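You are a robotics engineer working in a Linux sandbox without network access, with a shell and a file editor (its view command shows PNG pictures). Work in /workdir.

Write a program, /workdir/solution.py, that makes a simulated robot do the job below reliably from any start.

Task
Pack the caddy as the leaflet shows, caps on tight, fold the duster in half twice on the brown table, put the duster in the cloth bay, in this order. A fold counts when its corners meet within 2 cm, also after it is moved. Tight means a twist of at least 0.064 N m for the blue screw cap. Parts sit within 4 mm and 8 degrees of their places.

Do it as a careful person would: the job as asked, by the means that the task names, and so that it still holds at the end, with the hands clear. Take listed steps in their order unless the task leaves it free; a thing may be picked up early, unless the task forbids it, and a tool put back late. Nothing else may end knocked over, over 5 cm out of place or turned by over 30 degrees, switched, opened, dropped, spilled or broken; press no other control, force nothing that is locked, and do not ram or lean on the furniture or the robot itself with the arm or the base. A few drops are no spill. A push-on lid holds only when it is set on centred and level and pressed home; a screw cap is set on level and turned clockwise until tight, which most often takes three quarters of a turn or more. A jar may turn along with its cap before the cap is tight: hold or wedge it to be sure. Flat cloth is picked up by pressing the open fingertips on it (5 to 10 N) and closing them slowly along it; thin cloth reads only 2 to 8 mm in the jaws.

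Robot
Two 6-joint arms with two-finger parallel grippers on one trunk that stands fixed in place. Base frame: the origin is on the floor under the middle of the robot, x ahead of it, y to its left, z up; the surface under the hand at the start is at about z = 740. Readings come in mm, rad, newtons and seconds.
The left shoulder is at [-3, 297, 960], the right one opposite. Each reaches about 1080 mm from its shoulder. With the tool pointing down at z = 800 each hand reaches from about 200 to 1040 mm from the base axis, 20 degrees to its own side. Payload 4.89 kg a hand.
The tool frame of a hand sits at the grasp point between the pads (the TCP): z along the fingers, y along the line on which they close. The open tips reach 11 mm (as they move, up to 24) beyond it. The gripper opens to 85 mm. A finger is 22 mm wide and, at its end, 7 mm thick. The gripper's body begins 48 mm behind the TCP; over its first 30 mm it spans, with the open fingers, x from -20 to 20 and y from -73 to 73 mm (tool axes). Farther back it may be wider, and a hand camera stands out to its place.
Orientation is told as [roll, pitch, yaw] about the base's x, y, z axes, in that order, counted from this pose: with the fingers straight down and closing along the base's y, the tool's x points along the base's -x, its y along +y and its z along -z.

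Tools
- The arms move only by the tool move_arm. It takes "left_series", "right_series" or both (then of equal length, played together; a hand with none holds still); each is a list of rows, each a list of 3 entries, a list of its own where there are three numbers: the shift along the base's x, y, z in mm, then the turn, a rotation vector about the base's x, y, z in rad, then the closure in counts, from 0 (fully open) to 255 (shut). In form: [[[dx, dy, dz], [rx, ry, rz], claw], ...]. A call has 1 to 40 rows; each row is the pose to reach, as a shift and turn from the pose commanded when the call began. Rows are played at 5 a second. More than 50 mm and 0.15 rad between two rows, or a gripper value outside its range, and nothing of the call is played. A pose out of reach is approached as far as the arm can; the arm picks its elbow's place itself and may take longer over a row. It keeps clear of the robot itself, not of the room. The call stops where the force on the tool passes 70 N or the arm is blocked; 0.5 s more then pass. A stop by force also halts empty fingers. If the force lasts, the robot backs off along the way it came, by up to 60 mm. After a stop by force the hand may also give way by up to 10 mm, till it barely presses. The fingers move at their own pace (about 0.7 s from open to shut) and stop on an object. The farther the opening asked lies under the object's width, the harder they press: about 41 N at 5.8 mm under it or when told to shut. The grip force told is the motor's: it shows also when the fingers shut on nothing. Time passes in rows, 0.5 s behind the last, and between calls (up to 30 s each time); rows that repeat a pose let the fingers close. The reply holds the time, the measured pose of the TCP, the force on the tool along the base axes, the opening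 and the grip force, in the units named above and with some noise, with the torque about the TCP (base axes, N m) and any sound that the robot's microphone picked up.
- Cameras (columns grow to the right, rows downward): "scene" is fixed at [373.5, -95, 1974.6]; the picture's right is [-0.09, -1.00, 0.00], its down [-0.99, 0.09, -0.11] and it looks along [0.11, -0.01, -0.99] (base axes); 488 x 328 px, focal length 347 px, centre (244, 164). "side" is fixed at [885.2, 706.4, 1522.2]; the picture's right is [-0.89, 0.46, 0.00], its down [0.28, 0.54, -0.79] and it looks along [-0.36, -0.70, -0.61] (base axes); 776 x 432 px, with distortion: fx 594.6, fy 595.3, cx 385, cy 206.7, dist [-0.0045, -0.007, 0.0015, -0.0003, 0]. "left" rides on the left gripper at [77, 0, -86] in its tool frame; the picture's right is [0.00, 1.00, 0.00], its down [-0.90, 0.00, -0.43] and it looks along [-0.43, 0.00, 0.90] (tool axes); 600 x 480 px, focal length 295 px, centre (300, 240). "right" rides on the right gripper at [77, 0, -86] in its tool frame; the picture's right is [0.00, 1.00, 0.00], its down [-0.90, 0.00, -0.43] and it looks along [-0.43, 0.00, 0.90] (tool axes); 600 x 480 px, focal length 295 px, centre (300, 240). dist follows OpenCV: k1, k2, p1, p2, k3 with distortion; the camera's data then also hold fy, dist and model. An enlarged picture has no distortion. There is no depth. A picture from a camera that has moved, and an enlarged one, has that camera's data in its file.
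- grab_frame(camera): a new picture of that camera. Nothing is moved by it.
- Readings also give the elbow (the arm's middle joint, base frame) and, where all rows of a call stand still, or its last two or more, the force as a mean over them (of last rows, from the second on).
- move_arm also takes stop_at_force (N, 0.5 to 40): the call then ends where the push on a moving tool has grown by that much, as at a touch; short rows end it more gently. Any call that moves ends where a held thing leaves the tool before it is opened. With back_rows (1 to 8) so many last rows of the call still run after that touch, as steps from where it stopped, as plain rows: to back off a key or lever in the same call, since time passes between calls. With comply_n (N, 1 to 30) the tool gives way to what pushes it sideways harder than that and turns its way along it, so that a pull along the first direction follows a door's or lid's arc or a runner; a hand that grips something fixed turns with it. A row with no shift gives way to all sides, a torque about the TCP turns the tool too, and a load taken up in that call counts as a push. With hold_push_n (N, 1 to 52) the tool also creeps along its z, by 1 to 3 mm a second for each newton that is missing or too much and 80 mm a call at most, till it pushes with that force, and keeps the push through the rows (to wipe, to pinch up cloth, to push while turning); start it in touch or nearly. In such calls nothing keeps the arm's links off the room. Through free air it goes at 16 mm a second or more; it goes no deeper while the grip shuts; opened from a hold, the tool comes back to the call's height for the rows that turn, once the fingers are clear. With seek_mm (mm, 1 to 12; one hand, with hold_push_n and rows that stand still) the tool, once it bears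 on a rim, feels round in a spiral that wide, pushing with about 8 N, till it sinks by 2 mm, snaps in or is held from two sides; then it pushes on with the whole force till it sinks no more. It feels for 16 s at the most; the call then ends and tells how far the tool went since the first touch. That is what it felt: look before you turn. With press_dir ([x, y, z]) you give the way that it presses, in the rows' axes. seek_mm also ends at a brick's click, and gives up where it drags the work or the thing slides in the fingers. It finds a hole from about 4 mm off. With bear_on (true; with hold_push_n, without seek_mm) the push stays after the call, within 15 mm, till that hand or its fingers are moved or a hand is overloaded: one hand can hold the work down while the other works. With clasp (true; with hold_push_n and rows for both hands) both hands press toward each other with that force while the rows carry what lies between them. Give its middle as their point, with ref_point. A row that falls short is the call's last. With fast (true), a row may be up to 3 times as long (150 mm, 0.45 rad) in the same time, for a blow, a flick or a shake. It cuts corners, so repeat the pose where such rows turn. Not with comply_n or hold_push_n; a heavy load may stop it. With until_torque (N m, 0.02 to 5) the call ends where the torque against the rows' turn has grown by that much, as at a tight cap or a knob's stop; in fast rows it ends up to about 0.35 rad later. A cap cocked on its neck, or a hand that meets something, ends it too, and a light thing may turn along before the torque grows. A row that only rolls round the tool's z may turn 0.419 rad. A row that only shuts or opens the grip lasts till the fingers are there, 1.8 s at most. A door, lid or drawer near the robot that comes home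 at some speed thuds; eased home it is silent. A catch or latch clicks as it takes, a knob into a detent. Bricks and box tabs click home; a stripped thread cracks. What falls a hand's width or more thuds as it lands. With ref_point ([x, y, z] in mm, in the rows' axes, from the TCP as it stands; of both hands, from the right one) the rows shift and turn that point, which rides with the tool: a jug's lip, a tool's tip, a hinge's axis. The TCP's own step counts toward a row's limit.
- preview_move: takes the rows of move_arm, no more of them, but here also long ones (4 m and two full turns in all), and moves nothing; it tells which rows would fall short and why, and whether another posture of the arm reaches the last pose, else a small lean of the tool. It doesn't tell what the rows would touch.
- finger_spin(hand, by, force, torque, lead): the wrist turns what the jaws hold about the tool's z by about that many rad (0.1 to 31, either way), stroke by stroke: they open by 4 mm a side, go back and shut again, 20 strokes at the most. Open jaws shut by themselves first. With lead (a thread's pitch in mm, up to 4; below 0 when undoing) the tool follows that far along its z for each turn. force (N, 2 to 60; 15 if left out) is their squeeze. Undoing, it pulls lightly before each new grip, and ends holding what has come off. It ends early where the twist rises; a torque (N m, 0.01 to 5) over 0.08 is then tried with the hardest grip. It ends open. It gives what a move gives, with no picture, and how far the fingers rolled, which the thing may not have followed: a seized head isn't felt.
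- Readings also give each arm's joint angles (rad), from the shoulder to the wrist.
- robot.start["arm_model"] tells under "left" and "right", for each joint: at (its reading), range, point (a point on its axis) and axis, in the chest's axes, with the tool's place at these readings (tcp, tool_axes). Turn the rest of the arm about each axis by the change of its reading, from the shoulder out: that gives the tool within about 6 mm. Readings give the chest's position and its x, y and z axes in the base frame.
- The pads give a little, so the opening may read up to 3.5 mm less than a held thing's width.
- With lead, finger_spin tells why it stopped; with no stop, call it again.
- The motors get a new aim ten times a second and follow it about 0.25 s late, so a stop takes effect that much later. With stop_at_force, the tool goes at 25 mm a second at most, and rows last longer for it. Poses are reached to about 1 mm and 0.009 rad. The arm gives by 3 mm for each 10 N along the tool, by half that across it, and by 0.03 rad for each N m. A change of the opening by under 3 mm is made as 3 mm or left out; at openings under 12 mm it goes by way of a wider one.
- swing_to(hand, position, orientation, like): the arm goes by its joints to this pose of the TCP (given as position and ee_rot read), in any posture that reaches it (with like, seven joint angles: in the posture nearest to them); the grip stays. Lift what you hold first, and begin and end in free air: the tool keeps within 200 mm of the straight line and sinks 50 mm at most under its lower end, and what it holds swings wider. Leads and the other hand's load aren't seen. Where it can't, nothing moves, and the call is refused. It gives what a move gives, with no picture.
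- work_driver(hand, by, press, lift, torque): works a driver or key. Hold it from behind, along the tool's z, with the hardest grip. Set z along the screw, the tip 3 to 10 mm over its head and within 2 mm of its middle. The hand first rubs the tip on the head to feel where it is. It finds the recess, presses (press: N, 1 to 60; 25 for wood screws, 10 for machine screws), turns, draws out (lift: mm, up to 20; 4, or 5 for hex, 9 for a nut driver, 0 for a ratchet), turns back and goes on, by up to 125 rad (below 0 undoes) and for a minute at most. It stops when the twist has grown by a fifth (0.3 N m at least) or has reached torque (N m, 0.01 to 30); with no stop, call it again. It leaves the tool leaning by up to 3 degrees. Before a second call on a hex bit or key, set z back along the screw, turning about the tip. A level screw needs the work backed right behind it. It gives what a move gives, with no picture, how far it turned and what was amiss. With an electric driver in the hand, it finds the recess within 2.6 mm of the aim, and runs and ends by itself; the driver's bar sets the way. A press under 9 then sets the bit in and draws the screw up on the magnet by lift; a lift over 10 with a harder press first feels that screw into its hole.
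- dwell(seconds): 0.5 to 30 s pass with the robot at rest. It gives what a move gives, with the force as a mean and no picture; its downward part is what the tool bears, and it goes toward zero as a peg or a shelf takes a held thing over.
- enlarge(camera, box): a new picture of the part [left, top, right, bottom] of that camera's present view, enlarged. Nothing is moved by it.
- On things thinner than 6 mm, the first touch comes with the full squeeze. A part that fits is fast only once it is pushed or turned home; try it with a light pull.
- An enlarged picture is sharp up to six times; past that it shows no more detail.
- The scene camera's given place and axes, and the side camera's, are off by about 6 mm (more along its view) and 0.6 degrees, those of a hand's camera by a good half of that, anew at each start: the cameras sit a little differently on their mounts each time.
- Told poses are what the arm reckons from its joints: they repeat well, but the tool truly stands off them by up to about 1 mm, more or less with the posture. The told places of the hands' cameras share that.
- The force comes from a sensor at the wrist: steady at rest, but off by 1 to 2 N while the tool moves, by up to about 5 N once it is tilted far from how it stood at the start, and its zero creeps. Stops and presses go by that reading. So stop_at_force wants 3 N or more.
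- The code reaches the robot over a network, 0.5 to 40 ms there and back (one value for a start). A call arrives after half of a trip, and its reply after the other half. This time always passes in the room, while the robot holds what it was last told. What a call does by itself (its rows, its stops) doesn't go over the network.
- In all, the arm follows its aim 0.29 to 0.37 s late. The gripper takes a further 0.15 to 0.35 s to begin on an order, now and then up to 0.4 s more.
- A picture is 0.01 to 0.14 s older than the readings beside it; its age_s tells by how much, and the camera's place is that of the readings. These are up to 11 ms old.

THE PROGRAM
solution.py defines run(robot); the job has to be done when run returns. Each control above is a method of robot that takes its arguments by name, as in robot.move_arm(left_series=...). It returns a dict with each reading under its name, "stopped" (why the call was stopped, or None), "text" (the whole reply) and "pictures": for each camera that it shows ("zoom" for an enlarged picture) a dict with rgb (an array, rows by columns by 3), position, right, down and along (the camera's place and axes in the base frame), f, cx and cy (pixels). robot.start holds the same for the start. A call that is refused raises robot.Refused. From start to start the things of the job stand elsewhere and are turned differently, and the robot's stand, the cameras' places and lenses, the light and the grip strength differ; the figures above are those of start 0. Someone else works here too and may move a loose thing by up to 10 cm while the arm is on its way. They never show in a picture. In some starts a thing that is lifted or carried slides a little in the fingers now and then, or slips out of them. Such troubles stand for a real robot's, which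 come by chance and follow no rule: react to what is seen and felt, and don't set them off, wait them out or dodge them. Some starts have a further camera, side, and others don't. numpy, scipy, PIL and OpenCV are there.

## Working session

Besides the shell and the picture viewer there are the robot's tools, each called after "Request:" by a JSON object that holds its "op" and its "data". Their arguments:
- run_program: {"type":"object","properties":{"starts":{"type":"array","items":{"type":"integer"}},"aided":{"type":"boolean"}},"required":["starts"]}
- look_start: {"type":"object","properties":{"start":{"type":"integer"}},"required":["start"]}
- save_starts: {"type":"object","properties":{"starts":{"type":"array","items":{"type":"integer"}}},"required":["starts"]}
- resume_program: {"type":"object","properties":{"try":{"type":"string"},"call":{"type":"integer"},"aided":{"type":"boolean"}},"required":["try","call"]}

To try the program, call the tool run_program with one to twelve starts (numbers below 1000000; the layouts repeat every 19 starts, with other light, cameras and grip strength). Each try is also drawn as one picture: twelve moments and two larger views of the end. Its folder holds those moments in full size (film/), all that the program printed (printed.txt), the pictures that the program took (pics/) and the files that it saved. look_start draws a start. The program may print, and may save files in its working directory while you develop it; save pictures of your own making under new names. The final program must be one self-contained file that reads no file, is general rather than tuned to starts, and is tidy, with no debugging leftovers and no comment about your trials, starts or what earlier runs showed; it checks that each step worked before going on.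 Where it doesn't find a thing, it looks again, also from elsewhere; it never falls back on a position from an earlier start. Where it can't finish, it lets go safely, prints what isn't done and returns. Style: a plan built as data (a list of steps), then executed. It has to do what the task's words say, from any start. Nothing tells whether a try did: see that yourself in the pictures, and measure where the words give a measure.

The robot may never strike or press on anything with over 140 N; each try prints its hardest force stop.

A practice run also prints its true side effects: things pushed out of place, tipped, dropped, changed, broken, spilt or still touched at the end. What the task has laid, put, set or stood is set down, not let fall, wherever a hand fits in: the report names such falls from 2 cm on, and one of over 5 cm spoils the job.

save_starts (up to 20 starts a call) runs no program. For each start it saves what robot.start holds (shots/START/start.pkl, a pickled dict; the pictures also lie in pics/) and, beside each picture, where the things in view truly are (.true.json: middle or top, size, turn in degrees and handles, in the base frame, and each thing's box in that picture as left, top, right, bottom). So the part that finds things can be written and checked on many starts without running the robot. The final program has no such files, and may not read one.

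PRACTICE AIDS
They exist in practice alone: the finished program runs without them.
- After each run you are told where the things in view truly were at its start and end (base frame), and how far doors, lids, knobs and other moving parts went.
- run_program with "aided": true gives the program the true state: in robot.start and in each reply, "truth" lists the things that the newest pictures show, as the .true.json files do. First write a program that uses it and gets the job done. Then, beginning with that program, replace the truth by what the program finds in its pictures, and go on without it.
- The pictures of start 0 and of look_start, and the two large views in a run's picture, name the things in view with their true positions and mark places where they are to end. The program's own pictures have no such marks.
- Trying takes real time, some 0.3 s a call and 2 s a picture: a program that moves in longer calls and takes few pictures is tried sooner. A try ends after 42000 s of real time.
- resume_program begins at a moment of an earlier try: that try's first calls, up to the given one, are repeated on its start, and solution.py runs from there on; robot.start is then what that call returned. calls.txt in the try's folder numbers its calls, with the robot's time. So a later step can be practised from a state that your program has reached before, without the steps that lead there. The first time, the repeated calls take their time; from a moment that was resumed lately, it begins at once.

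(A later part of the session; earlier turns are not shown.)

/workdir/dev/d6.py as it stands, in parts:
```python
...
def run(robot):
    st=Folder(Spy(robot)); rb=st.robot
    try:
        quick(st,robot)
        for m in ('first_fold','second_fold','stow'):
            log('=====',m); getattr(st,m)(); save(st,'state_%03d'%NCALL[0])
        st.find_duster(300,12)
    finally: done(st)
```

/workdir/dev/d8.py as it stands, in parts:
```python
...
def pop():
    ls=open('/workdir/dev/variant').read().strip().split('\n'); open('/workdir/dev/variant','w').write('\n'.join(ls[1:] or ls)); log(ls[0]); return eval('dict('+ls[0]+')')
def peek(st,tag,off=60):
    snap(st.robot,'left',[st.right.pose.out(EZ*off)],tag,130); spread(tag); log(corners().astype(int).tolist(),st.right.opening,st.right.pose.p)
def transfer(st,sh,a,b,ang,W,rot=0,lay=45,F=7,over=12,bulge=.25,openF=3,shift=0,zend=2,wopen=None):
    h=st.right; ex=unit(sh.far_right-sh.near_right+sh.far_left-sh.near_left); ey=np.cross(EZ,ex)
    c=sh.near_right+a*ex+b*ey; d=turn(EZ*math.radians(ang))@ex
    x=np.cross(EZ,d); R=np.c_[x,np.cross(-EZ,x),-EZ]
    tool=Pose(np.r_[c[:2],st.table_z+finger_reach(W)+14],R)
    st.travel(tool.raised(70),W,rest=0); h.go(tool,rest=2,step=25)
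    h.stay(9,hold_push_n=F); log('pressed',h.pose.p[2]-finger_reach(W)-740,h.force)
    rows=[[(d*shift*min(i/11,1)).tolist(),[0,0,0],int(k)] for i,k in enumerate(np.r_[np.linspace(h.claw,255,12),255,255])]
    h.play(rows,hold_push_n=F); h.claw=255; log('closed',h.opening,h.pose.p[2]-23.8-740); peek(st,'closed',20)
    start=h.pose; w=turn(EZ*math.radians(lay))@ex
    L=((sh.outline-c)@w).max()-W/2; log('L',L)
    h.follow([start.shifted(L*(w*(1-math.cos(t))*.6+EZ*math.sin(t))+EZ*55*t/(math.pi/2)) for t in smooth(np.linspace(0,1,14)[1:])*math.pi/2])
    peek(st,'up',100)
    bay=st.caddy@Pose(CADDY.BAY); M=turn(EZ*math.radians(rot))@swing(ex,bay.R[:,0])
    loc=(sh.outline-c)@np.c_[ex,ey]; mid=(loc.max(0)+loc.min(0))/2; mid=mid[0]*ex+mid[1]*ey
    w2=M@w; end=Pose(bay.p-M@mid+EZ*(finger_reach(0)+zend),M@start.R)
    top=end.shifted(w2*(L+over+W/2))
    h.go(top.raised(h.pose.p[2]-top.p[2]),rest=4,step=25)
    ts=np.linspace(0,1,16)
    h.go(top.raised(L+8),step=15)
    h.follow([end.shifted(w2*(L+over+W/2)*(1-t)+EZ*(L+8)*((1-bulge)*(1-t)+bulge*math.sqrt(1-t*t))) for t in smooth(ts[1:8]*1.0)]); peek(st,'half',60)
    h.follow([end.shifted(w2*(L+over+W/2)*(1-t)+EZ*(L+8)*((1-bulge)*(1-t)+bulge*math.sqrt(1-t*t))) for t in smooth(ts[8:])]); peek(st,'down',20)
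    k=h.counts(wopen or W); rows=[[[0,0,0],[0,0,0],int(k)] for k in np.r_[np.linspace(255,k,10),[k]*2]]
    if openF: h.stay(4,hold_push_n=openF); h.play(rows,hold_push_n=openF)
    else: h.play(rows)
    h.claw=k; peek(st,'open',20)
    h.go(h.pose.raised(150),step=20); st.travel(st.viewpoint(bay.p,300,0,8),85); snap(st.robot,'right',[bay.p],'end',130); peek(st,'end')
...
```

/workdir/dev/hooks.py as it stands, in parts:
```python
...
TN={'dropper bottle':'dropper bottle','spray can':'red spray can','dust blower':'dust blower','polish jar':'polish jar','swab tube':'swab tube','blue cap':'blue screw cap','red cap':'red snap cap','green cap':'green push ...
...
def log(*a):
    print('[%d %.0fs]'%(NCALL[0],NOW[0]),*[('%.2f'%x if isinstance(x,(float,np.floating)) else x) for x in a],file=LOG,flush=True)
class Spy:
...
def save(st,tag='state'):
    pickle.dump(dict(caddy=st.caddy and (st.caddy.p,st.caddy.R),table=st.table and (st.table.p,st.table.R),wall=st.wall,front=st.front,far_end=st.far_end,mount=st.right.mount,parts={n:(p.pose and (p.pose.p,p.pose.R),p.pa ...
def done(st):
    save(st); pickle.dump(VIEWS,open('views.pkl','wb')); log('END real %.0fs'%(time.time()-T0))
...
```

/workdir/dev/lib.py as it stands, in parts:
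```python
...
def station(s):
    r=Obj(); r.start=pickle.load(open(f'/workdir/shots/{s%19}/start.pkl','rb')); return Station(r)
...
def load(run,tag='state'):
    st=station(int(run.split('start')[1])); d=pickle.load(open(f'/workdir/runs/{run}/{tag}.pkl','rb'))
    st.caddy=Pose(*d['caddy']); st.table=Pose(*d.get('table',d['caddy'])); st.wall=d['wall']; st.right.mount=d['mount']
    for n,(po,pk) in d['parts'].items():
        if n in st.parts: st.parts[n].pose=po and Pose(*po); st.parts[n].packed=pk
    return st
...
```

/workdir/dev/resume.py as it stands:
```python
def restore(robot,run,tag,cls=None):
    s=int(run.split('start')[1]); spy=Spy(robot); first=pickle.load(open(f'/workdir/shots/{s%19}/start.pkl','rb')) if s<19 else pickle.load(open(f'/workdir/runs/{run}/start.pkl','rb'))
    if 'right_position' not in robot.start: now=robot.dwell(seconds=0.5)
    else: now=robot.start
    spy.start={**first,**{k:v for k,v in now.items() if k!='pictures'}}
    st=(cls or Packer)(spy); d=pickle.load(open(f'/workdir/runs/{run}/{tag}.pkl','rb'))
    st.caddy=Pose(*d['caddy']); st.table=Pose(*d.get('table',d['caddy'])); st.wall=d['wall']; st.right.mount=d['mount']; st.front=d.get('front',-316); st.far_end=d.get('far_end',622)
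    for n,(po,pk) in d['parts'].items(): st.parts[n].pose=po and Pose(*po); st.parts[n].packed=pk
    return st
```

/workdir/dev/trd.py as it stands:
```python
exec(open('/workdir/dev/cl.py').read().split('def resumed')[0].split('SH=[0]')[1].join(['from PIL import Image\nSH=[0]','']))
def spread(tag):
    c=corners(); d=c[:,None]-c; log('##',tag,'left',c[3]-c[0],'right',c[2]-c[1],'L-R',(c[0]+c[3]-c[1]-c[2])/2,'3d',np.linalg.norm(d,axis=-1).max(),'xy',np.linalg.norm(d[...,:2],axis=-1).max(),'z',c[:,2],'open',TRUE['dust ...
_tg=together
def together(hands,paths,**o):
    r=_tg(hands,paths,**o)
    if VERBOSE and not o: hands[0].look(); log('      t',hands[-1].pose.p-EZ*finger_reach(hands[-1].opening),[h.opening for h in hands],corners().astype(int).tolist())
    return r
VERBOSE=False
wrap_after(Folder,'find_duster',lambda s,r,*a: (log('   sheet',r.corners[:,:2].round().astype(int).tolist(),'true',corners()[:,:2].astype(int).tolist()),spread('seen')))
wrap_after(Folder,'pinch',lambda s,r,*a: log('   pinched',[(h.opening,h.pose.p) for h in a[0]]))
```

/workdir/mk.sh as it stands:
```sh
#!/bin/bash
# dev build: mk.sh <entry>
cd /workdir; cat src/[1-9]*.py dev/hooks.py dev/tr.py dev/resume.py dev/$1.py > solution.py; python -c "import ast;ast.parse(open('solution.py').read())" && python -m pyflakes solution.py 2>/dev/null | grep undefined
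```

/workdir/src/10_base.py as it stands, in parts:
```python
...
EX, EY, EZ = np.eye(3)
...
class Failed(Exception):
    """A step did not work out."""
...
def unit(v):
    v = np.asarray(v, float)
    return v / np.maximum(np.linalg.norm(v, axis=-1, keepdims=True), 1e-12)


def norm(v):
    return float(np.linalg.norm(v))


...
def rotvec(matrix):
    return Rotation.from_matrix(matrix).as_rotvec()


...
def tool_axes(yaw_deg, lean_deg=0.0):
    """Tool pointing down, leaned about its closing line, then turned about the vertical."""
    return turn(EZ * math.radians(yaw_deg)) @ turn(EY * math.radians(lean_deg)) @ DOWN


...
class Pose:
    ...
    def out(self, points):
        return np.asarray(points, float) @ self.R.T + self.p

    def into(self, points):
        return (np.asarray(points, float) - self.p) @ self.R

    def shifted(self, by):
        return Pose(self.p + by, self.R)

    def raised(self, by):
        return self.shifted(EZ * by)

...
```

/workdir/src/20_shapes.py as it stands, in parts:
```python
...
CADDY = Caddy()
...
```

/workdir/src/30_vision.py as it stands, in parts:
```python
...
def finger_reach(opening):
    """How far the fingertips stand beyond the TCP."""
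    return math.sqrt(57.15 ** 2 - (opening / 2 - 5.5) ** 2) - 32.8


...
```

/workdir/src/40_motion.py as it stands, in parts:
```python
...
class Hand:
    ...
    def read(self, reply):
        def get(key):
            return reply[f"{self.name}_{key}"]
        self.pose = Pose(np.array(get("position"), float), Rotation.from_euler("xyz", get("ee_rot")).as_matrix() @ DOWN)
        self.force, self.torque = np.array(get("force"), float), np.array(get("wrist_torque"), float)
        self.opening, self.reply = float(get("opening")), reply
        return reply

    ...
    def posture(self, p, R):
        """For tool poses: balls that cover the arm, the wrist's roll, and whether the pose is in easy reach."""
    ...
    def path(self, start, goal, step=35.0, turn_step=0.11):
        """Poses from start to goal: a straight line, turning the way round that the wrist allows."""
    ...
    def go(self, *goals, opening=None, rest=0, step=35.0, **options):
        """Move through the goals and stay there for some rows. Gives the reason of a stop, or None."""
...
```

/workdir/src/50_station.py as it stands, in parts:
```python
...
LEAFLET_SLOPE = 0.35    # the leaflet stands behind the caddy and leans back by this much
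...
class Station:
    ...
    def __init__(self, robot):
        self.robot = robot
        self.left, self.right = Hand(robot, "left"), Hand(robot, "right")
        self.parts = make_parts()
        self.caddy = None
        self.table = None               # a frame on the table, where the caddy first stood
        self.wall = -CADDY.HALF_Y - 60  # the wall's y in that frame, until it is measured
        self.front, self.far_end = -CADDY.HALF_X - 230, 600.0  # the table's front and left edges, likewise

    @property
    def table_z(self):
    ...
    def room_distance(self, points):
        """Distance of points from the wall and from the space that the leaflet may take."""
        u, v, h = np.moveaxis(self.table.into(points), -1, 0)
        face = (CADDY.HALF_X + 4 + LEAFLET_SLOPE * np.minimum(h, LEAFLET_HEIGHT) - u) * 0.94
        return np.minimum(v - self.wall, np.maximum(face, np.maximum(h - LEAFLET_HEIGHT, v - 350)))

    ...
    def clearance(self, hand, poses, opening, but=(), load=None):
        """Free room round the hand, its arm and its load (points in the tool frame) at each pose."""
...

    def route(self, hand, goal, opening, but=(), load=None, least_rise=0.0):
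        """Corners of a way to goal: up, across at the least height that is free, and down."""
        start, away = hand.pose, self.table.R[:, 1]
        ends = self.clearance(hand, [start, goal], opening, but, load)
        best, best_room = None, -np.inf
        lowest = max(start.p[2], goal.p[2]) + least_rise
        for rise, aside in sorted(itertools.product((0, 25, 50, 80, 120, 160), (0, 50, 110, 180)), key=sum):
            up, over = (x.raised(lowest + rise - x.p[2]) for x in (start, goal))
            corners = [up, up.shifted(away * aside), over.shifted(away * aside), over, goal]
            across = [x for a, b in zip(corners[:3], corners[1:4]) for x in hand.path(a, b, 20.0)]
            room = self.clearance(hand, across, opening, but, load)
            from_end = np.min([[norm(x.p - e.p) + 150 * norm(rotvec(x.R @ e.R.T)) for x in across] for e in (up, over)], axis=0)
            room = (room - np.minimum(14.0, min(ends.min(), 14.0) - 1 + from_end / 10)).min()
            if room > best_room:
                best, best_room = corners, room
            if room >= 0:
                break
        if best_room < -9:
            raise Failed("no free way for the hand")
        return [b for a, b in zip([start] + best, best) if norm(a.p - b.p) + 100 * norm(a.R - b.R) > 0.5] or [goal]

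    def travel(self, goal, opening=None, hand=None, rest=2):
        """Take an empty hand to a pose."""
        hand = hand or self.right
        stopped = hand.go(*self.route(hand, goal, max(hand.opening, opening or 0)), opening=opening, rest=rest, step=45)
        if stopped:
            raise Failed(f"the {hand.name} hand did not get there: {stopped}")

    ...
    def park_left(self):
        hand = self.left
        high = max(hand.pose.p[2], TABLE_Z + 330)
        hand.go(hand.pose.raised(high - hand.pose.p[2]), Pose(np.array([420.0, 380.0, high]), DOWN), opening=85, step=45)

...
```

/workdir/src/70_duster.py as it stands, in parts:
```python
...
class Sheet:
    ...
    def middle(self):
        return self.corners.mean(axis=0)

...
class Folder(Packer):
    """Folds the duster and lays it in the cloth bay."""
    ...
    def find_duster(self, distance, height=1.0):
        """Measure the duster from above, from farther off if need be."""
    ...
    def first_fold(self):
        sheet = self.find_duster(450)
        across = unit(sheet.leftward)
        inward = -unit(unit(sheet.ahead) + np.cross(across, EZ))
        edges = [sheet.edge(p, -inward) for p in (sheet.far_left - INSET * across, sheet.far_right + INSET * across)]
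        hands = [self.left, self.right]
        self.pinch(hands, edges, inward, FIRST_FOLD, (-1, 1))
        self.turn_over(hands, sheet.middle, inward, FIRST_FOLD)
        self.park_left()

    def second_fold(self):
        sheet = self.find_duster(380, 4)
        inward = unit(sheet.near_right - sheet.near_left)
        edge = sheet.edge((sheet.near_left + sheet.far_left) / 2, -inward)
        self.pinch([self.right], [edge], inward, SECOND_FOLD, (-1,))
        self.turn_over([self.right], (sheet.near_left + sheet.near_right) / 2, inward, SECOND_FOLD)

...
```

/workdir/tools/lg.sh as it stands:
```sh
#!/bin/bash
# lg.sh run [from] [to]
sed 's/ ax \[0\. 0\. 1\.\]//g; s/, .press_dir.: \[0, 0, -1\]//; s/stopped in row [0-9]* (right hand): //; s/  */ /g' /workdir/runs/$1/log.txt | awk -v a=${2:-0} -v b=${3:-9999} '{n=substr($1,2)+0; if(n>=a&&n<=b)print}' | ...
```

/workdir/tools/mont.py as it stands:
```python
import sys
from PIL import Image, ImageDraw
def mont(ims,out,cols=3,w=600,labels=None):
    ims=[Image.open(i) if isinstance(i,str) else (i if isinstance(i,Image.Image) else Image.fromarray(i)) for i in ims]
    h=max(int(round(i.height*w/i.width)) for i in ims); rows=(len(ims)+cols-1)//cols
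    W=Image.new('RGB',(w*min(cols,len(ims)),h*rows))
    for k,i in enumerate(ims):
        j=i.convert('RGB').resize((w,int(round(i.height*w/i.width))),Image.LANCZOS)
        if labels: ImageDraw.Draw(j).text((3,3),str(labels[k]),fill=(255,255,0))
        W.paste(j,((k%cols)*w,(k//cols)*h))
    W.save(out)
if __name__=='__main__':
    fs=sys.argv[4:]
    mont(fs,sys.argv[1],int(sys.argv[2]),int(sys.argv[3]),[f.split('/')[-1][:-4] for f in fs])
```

```bash
cd /workdir; R=$(ls runs | tail -1); echo $R; W=250 tools/lg.sh $R; python tools/mont.py view/b.png 4 450 runs/$R/s0*.png
```

```text
020_start2
[0 84s] a=38,b=38,ang=45,W=50
[5 98s] move_arm {'hold_push_n': 7} -> [427.6 -61.2 765.3] F [-0.2 -0.7 6.9] Tz 0.02 w 50.00
[5 98s] pressed 4.38 [-0.2 -0.7 6.9]
[6 103s] move_arm {'hold_push_n': 7} -> [427.8 -60.8 768.2] F [ 0.5 -0.4 7. ] Tz 0.00 w 2.40
[6 103s] closed 2.40 4.40
[8 103s] ## closed left [-7. -9. 0.] right [-8. -1. 7.] L-R [4.5 4. 4.5] 3d 15.03 xy 15.00 z [749. 741. 748. 749.] open 0.24 top 771.00
[8 103s] [[417, -80, 749], [413, -88, 741], [405, -89, 748], [410, -89, 749]] 2.40 [427.8 -60.8 768.2]
[8 103s] L 142.09
[11 106s] ## up left [ 1. -3. -27.] right [-10. -1. 0.] L-R [ 78.5 63. 176.5] 3d 217.29 xy 105.42 z [931. 741. 741. 904.] open 0.17 top 952.00
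[11 106s] [[474, -15, 931], [401, -79, 741], [391, -80, 741], [475, -18, 904]] 2.40 [483.2 3.3 962.3]
[16 115s] ## half left [ 4. -2. -29.] right [-10. -23. -5.] L-R [ 72. -149.5 79. ] 3d 195.21 xy 176.08 z [837. 746. 741. 808.] open 0.25 top 858.00
[16 115s] [[634, -272, 837], [569, -112, 746], [559, -135, 741], [638, -274, 808]] 2.40 [ 645.1 -253.8 867. ]
[19 118s] ## down left [15. 13. -9.] right [ -7. -22. -1.] L-R [ 22. -201.5 9. ] 3d 219.66 xy 219.28 z [755. 742. 741. 746.] open 0.29 top 793.00
[19 118s] [[566, -340, 755], [555, -121, 742], [548, -143, 741], [581, -327, 746]] 2.40 [ 576.3 -322.2 773.5]
[20 119s] move_arm {'hold_push_n': 3} -> [ 576.3 -322.1 773.5] F [ 0.8 -0.5 3.4] Tz 0.03 w 2.40
[21 128s] move_arm {'hold_push_n': 3} -> [ 575.9 -322.9 769. ] F [ 0.5 -0.9 3.2] Tz 0.02 w 49.70
[23 128s] ## open left [26. 26. 2.] right [ -6. -22. 0.] L-R [ 15. -208. 7.] 3d 232.08 xy 232.00 z [747. 741. 741. 749.] open 0.31 top 793.00
[23 128s] [[554, -353, 747], [555, -121, 741], [549, -143, 741], [580, -327, 749]] 49.70 [ 575.9 -322.9 769. ]
[29 135s] ## end left [33. 27. 3.] right [ -6. -22. 0.] L-R [ 11.5 -209.5 7.5] 3d 234.21 xy 234.14 z [747. 741. 741. 750.] open 0.31 top 793.00
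[29 135s] [[547, -355, 747], [555, -121, 741], [549, -143, 741], [580, -328, 750]] 85.00 [ 632.3 -283.3 947.6]
[29 135s] END real 383s
```

View /workdir/view/b.png

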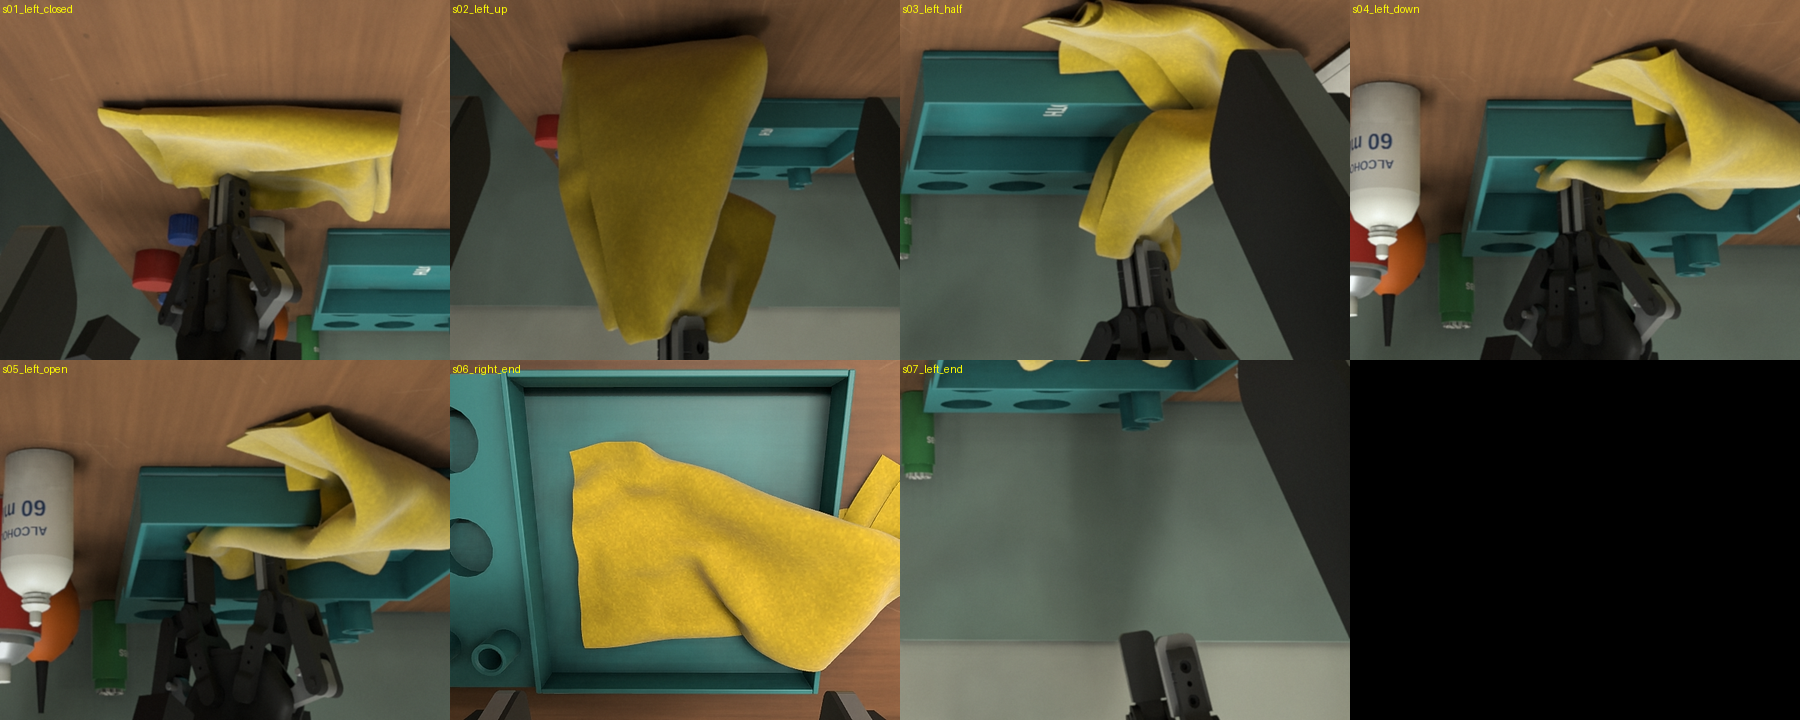

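```bash
cd /workdir && W=250 tools/lg.sh 018_start4; cat runs/018_start4/printed.txt | tail -12; python - <<'E'
import json,glob,numpy as np
for s in range(19):
    T={}
    for f in glob.glob(f'shots/{s}/pics/*.true.json'):
        d=json.load(open(f))
        for t in (d if isinstance(d,list) else d.get('things',d)): T[t['name']]=t
    c=T['cloth bay']['top']; o=np.array([c[0],c[1]-77])
    l=T.get('cleaning kit leaflet')
    print(s,o,'duster',(np.array(T['duster']['own_corners'])[:,:2]-o).astype(int).tolist(),'leaflet',l and (np.array(l['centre'][:2])-o,l.get('size'),l.get('yaw')), T['cloth bay']['yaw'])
E
```

```text
[1 4s] ===== first_fold
[3 9s] sheet [[505, 256], [502, -62], [819, -76], [823, 246]] true [[504, 251], [503, -72], [826, -80], [827, 243]]
[3 9s] ## seen left [323. -8. -1.] right [323. -8. 0.] L-R [ 1. 323. 0.5] 3d 461.79 xy 461.78 z [742. 741. 741. 741.] open 1.00 top 743.00
[3 9s] END real 13s
    ~~~~~~~~~~^^^^^^^^^^^^^^^^^^^^^^^^^^^^^^^^^^^^^^^^^^^
  File "solution.py", line 1710, in g
    r=o(s,*a,**k); f(s,r,*a); return r
  File "solution.py", line 1556, in pinch
    self.travel(tool.raised(70), how.opening, hand, rest=0)
    ~~~~~~~~~~~^^^^^^^^^^^^^^^^^^^^^^^^^^^^^^^^^^^^^^^^^^^^
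  File "solution.py", line 814, in travel
    stopped = hand.go(*self.route(hand, goal, max(hand.opening, opening or 0)), opening=opening, rest=rest, step=45)
                       ~~~~~~~~~~^^^^^^^^^^^^^^^^^^^^^^^^^^^^^^^^^^^^^^^^^^^^^
  File "solution.py", line 808, in route
    raise Failed("no free way for the hand")
<run_path>.Failed: no free way for the hand
0 [ 709. -360.] duster [[-269, 573], [-220, 253], [100, 297], [51, 616]] leaflet None -90.0
1 [ 659. -360.] duster [[-220, 613], [-249, 291], [72, 255], [101, 576]] leaflet None -90.0
2 [ 609. -360.] duster [[-259, 572], [-215, 251], [106, 288], [62, 609]] leaflet (array([250., 115.]), [420.0, 193.0, 265.0], -87.0) -90.0
3 [ 759. -410.] duster [[-229, 563], [-209, 240], [114, 254], [94, 576]] leaflet None -90.0
4 [ 759. -360.] duster [[-255, 611], [-256, 288], [67, 280], [68, 603]] leaflet None -90.0
5 [ 659. -410.] duster [[-267, 614], [-248, 291], [74, 303], [56, 625]] leaflet None -90.0
6 [ 759. -410.] duster [[-239, 538], [-203, 216], [118, 246], [82, 568]] leaflet None -90.0
7 [ 609. -360.] duster [[-241, 609], [-242, 286], [81, 278], [82, 601]] leaflet (array([221.,  50.]), [420.0, 193.0, 265.0], -89.0) -90.0
8 [ 759. -410.] duster [[-221, 540], [-194, 218], [128, 238], [102, 560]] leaflet None -90.0
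9 [ 759. -410.] duster [[-230, 589], [-195, 268], [127, 297], [92, 618]] leaflet None -90.0
10 [ 609. -460.] duster [[-231, 588], [-212, 265], [111, 278], [92, 601]] leaflet None -90.0
11 [ 759. -360.] duster [[-242, 553], [-232, 231], [88, 232], [79, 555]] leaflet None -90.0
12 [ 759. -510.] duster [[-246, 595], [-238, 272], [85, 273], [78, 596]] leaflet None -90.0
13 [ 709. -360.] duster [[-241, 584], [-228, 261], [94, 267], [82, 590]] leaflet None -90.0
14 [ 709. -360.] duster [[-236, 607], [-230, 284], [93, 284], [87, 607]] leaflet None -90.0
15 [ 759. -410.] duster [[-264, 610], [-273, 287], [50, 272], [59, 595]] leaflet None -90.0
16 [ 609. -410.] duster [[-272, 577], [-221, 257], [99, 301], [49, 620]] leaflet None -90.0
17 [ 709. -460.] duster [[-271, 613], [-259, 290], [64, 296], [52, 618]] leaflet None -90.0
18 [ 709. -360.] duster [[-221, 612], [-201, 289], [122, 303], [102, 625]] leaflet None -90.0
```

```bash
cd /workdir && cat > dev/t10.py <<'E'
exec(open('/workdir/dev/lib.py').read())
import json
def TT(s):
    T={}
    for f in glob.glob(f'/workdir/shots/{s}/pics/*.true.json'):
        d=json.load(open(f))
        for t in (d if isinstance(d,list) else d.get('things',d)): T[t['name']]=t
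    return T
for s in range(19):
    T=TT(s); st=station(s); t=T['cloth bay']['top']; st.caddy=st.table=Pose(np.array([t[0],t[1]-77,740.])); st.wall=-255
    c=np.array(T['duster']['own_corners']); c[:,2]=740; nl,nr,fr,fl=c
    across=unit(fl-fr); inward=-unit(fl-nl); out=[]
    for hand,e,side in ((st.left,fl-62*across,-1),(st.right,fr+62*across,1)):
        x=side*np.cross(EZ,inward); R=np.c_[x,np.cross(-EZ,x),-EZ]
        tool=Pose(e+inward*14+EZ*(finger_reach(36)+8),R); endp=tool.shifted(inward*310)
        ps=[tool,tool.raised(70),endp]
        out.append((hand.name,st.clearance(hand,ps,36).round(),hand.posture(np.array([p.p for p in ps]),np.array([p.R for p in ps]))[1:],round(norm((tool.p-hand.base)[:2]))))
    print(s,*[(n,c,r[0].round(1),r[1].astype(int),d) for n,c,r,d in out])
E
python dev/t10.py; for r in runs/01[2-8]*; do grep -h -o "cleaning kit leaflet[^;]*" $r/printed.txt; done | head
```

```text
0 ('left', array([ 45., 115.,  45.]), array([1.3, 1.3, 1.1]), array([1, 1, 1]), 732) ('right', array([ 3., 26., 45.]), array([-1.3, -1.3, -1.2]), array([1, 1, 1]), 837)
1 ('left', array([ 45., 106.,  45.]), array([1.5, 1.5, 1.4]), array([1, 1, 1]), 730) ('right', array([15., 38., 45.]), array([-1.1, -1.1, -0.8]), array([1, 1, 1]), 763)
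2 ('left', array([ 45., 115.,  45.]), array([1.3, 1.3, 1.1]), array([1, 1, 1]), 649) ('right', array([-4., 19., 45.]), array([-1.3, -1.3, -1.1]), array([1, 1, 1]), 753)
3 ('left', array([ 45., 104.,  45.]), array([1.3, 1.3, 1.2]), array([1, 1, 1]), 844) ('right', array([-15.,   8.,  45.]), array([-1.4, -1.4, -1.3]), array([1, 1, 1]), 859)
4 ('left', array([ 45., 115.,  45.]), array([1.5, 1.5, 1.4]), array([1, 1, 1]), 790) ('right', array([25., 48., 45.]), array([-1.2, -1.2, -1. ]), array([1, 1, 1]), 853)
5 ('left', array([ 45., 115.,  45.]), array([1.3, 1.3, 1.2]), array([1, 1, 1]), 698) ('right', array([22., 45., 45.]), array([-1.3, -1.3, -1.1]), array([1, 1, 1]), 755)
6 ('left', array([45., 95., 45.]), array([1.2, 1.2, 1.1]), array([1, 1, 1]), 839) ('right', array([-16.,   7.,  45.]), array([-1.4, -1.4, -1.4]), array([1, 1, 1]), 857)
7 ('left', array([ 45., 115.,  45.]), array([1.4, 1.4, 1.3]), array([1, 1, 1]), 662) ('right', array([12., 35., 45.]), array([-1.2, -1.2, -0.9]), array([1, 1, 1]), 735)
8 ('left', array([45., 87., 45.]), array([1.3, 1.3, 1.1]), array([1, 1, 1]), 859) ('right', array([-27.,  -4.,  45.]), array([-1.4, -1.4, -1.3]), array([1, 1, 1]), 865)
9 ('left', array([ 45., 115.,  45.]), array([1.3, 1.3, 1.2]), array([1, 1, 1]), 831) ('right', array([-9., -2., 45.]), array([-1.4, -1.4, -1.3]), array([1, 1, 1]), 885)
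10 ('left', array([ 45., 115.,  45.]), array([1.2, 1.2, 1. ]), array([1, 1, 1]), 717) ('right', array([-13.,  10.,  45.]), array([-1.4, -1.4, -1.2]), array([1, 1, 1]), 709)
11 ('left', array([45., 85., 45.]), array([1.4, 1.4, 1.3]), array([1, 1, 1]), 818) ('right', array([ 8., 31., 45.]), array([-1.3, -1.3, -1.2]), array([1, 1, 1]), 849)
12 ('left', array([ 45., 115.,  45.]), array([1.2, 1.2, 1.1]), array([1, 1, 1]), 861) ('right', array([10., 33., 45.]), array([-1.4, -1.4, -1.3]), array([1, 1, 1]), 807)
13 ('left', array([ 45., 115.,  45.]), array([1.4, 1.4, 1.3]), array([1, 1, 1]), 762) ('right', array([ 2., 25., 45.]), array([-1.3, -1.3, -1.1]), array([1, 1, 1]), 824)
14 ('left', array([ 45., 115.,  45.]), array([1.4, 1.4, 1.3]), array([1, 1, 1]), 760) ('right', array([ 2., 25., 45.]), array([-1.2, -1.2, -1. ]), array([1, 1, 1]), 832)
15 ('left', array([ 45., 115.,  45.]), array([1.4, 1.4, 1.3]), array([1, 1, 1]), 799) ('right', array([40., 63., 45.]), array([-1.3, -1.3, -1.1]), array([1, 1, 1]), 813)
16 ('left', array([ 45., 115.,  45.]), array([1.2, 1.2, 0.9]), array([1, 1, 1]), 653) ('right', array([ 4., 27., 45.]), array([-1.4, -1.4, -1.2]), array([1, 1, 1]), 726)
17 ('left', array([ 45., 115.,  45.]), array([1.3, 1.3, 1.1]), array([1, 1, 1]), 762) ('right', array([31., 54., 45.]), array([-1.3, -1.3, -1.2]), array([1, 1, 1]), 766)
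18 ('left', array([ 45., 115.,  45.]), array([1.4, 1.4, 1.3]), array([1, 1, 1]), 772) ('right', array([-4.,  0., 45.]), array([-1.3, -1.3, -1.1]), array([1, 1, 1]), 865)
```

```bash
cd /workdir && python - <<'E'
import re
p='src/50_station.py'; s=open(p).read()
a=s.index('    def route('); b=s.index('    def travel(')
s=s[:a]+'''    def route(self, hand, goal, opening, but=(), load=None, least_rise=0.0):
        """Corners of a way to goal: up, across at the least height that is free, and down."""
        start, away = hand.pose, self.table.R[:, 1]
        ends = min(self.clearance(hand, [start, goal], opening, but, load).min(), 14.0)
        low, high = sorted((start.p[2], goal.p[2]))
        levels = [(high + least_rise + rise, rise) for rise in (0, 25, 50, 80, 120, 160)]
        levels += [(z, 400 + high - z) for z in np.arange(high - 50, max(low + least_rise, self.table_z + 170), -50)]
        best, best_room = None, -np.inf
        for (z, _), aside in sorted(itertools.product(levels, (0, 50, 110, 180)), key=lambda way: way[0][1] + way[1]):
            up, over = (x.raised(z - x.p[2]) for x in (start, goal))
            corners = [up, up.shifted(away * aside), over.shifted(away * aside), over, goal]
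            across = [x for a, b in zip(corners[:3], corners[1:4]) for x in hand.path(a, b, 20.0)]
            room = self.clearance(hand, across, opening, but, load)
            from_end = np.min([[norm(x.p - e.p) + 150 * norm(rotvec(x.R @ e.R.T)) for x in across] for e in (up, over)], axis=0)
            room = (room - np.minimum(14.0, ends - 1 + from_end / 10)).min()
            if room > best_room:
                best, best_room = corners, room
            if room >= 0:
                break
        if best_room < -9:
            raise Failed("no free way for the hand")
        return [b for a, b in zip([start] + best, best) if norm(a.p - b.p) + 100 * norm(a.R - b.R) > 0.5] or [goal]

'''+s[b:]
s=s.replace('''        self.front, self.far_end = -CADDY.HALF_X - 230, 600.0  # the table's front and left edges, likewise
''','''        self.front, self.far_end = -CADDY.HALF_X - 230, 600.0  # the table's front and left edges, likewise
        self.back = CADDY.HALF_X + 4    # the leaflet's foot is at least this far back
''').replace('face = (CADDY.HALF_X + 4 + LEAFLET_SLOPE','face = (self.back + LEAFLET_SLOPE')
open(p,'w').write(s)
p='src/70_duster.py'; s=open(p).read()
s=s.replace('''        across = unit(sheet.leftward)
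        inward = -unit(unit(sheet.ahead)''','''        self.back = max(self.back, self.table.into(sheet.far_right)[0] + 22)
        across = unit(sheet.leftward)
        inward = -unit(unit(sheet.ahead)''')
open(p,'w').write(s)
E
cat > dev/d9.py <<'E'
exec(open('/workdir/dev/d8.py').read().split('def run')[0].replace("peek(st,'up',100)","peek(st,'up',100)\n    if corners()[:,2].min()<790: return"))
import json,glob
def layout():
    for s in range(19):
        for f in glob.glob(f'/workdir/shots/{s}/pics/*.true.json'):
            d=json.load(open(f))
            for t in (d if isinstance(d,list) else d.get('things',d)):
                if t['name']=='duster' and np.abs(np.array(t['own_corners'])-corners()).max()<2.5: return s
def quick(st,robot):
    t=TRUE['cloth bay']['top']; st.caddy=st.table=Pose(np.array([t[0],t[1]-77,740.])); st.wall=-255; st.front=-310; st.far_end=622
    for n,p in st.parts.items():
        t=TRUE.get(TN[n])
        if t and p.stands: p.pose=Pose(np.r_[t['centre'][:2],740.])
    st.park_left()
def run(robot):
    st=Folder(Spy(robot)); s=layout(); V=eval(open('/workdir/dev/variant').read())[s]; log(s,V)
    try:
        quick(st,robot)
        for m in ('first_fold','second_fold'):
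            log('=====',m); getattr(st,m)(); save(st,'state_%03d'%NCALL[0])
        sh=st.find_duster(300,8)
        st.left.go(Pose(np.r_[sh.middle[:2]+(0,300),900.],tool_axes(-90,-35)),opening=85)
        transfer(st,sh,**V)
    finally: done(st)
E
cat > dev/variant <<'E'
{0:dict(a=50,b=50,ang=45,W=80),
1:dict(a=58,b=26,ang=0,W=80),
3:dict(a=30,b=58,ang=90,W=80),
4:dict(a=35,b=32,ang=90,W=70,shift=36),
5:dict(a=35,b=32,ang=90,W=70,shift=-30),
6:dict(a=85,b=150,ang=90,W=50,lay=-90),
7:dict(a=50,b=50,ang=45,W=80,F=10),
8:dict(a=45,b=45,ang=135,W=70),
9:dict(a=80,b=35,ang=0,W=70,lay=90),
10:dict(a=80,b=50,ang=90,W=70,lay=90),
}
E
./mk.sh d9
```

```text
(no output)
```

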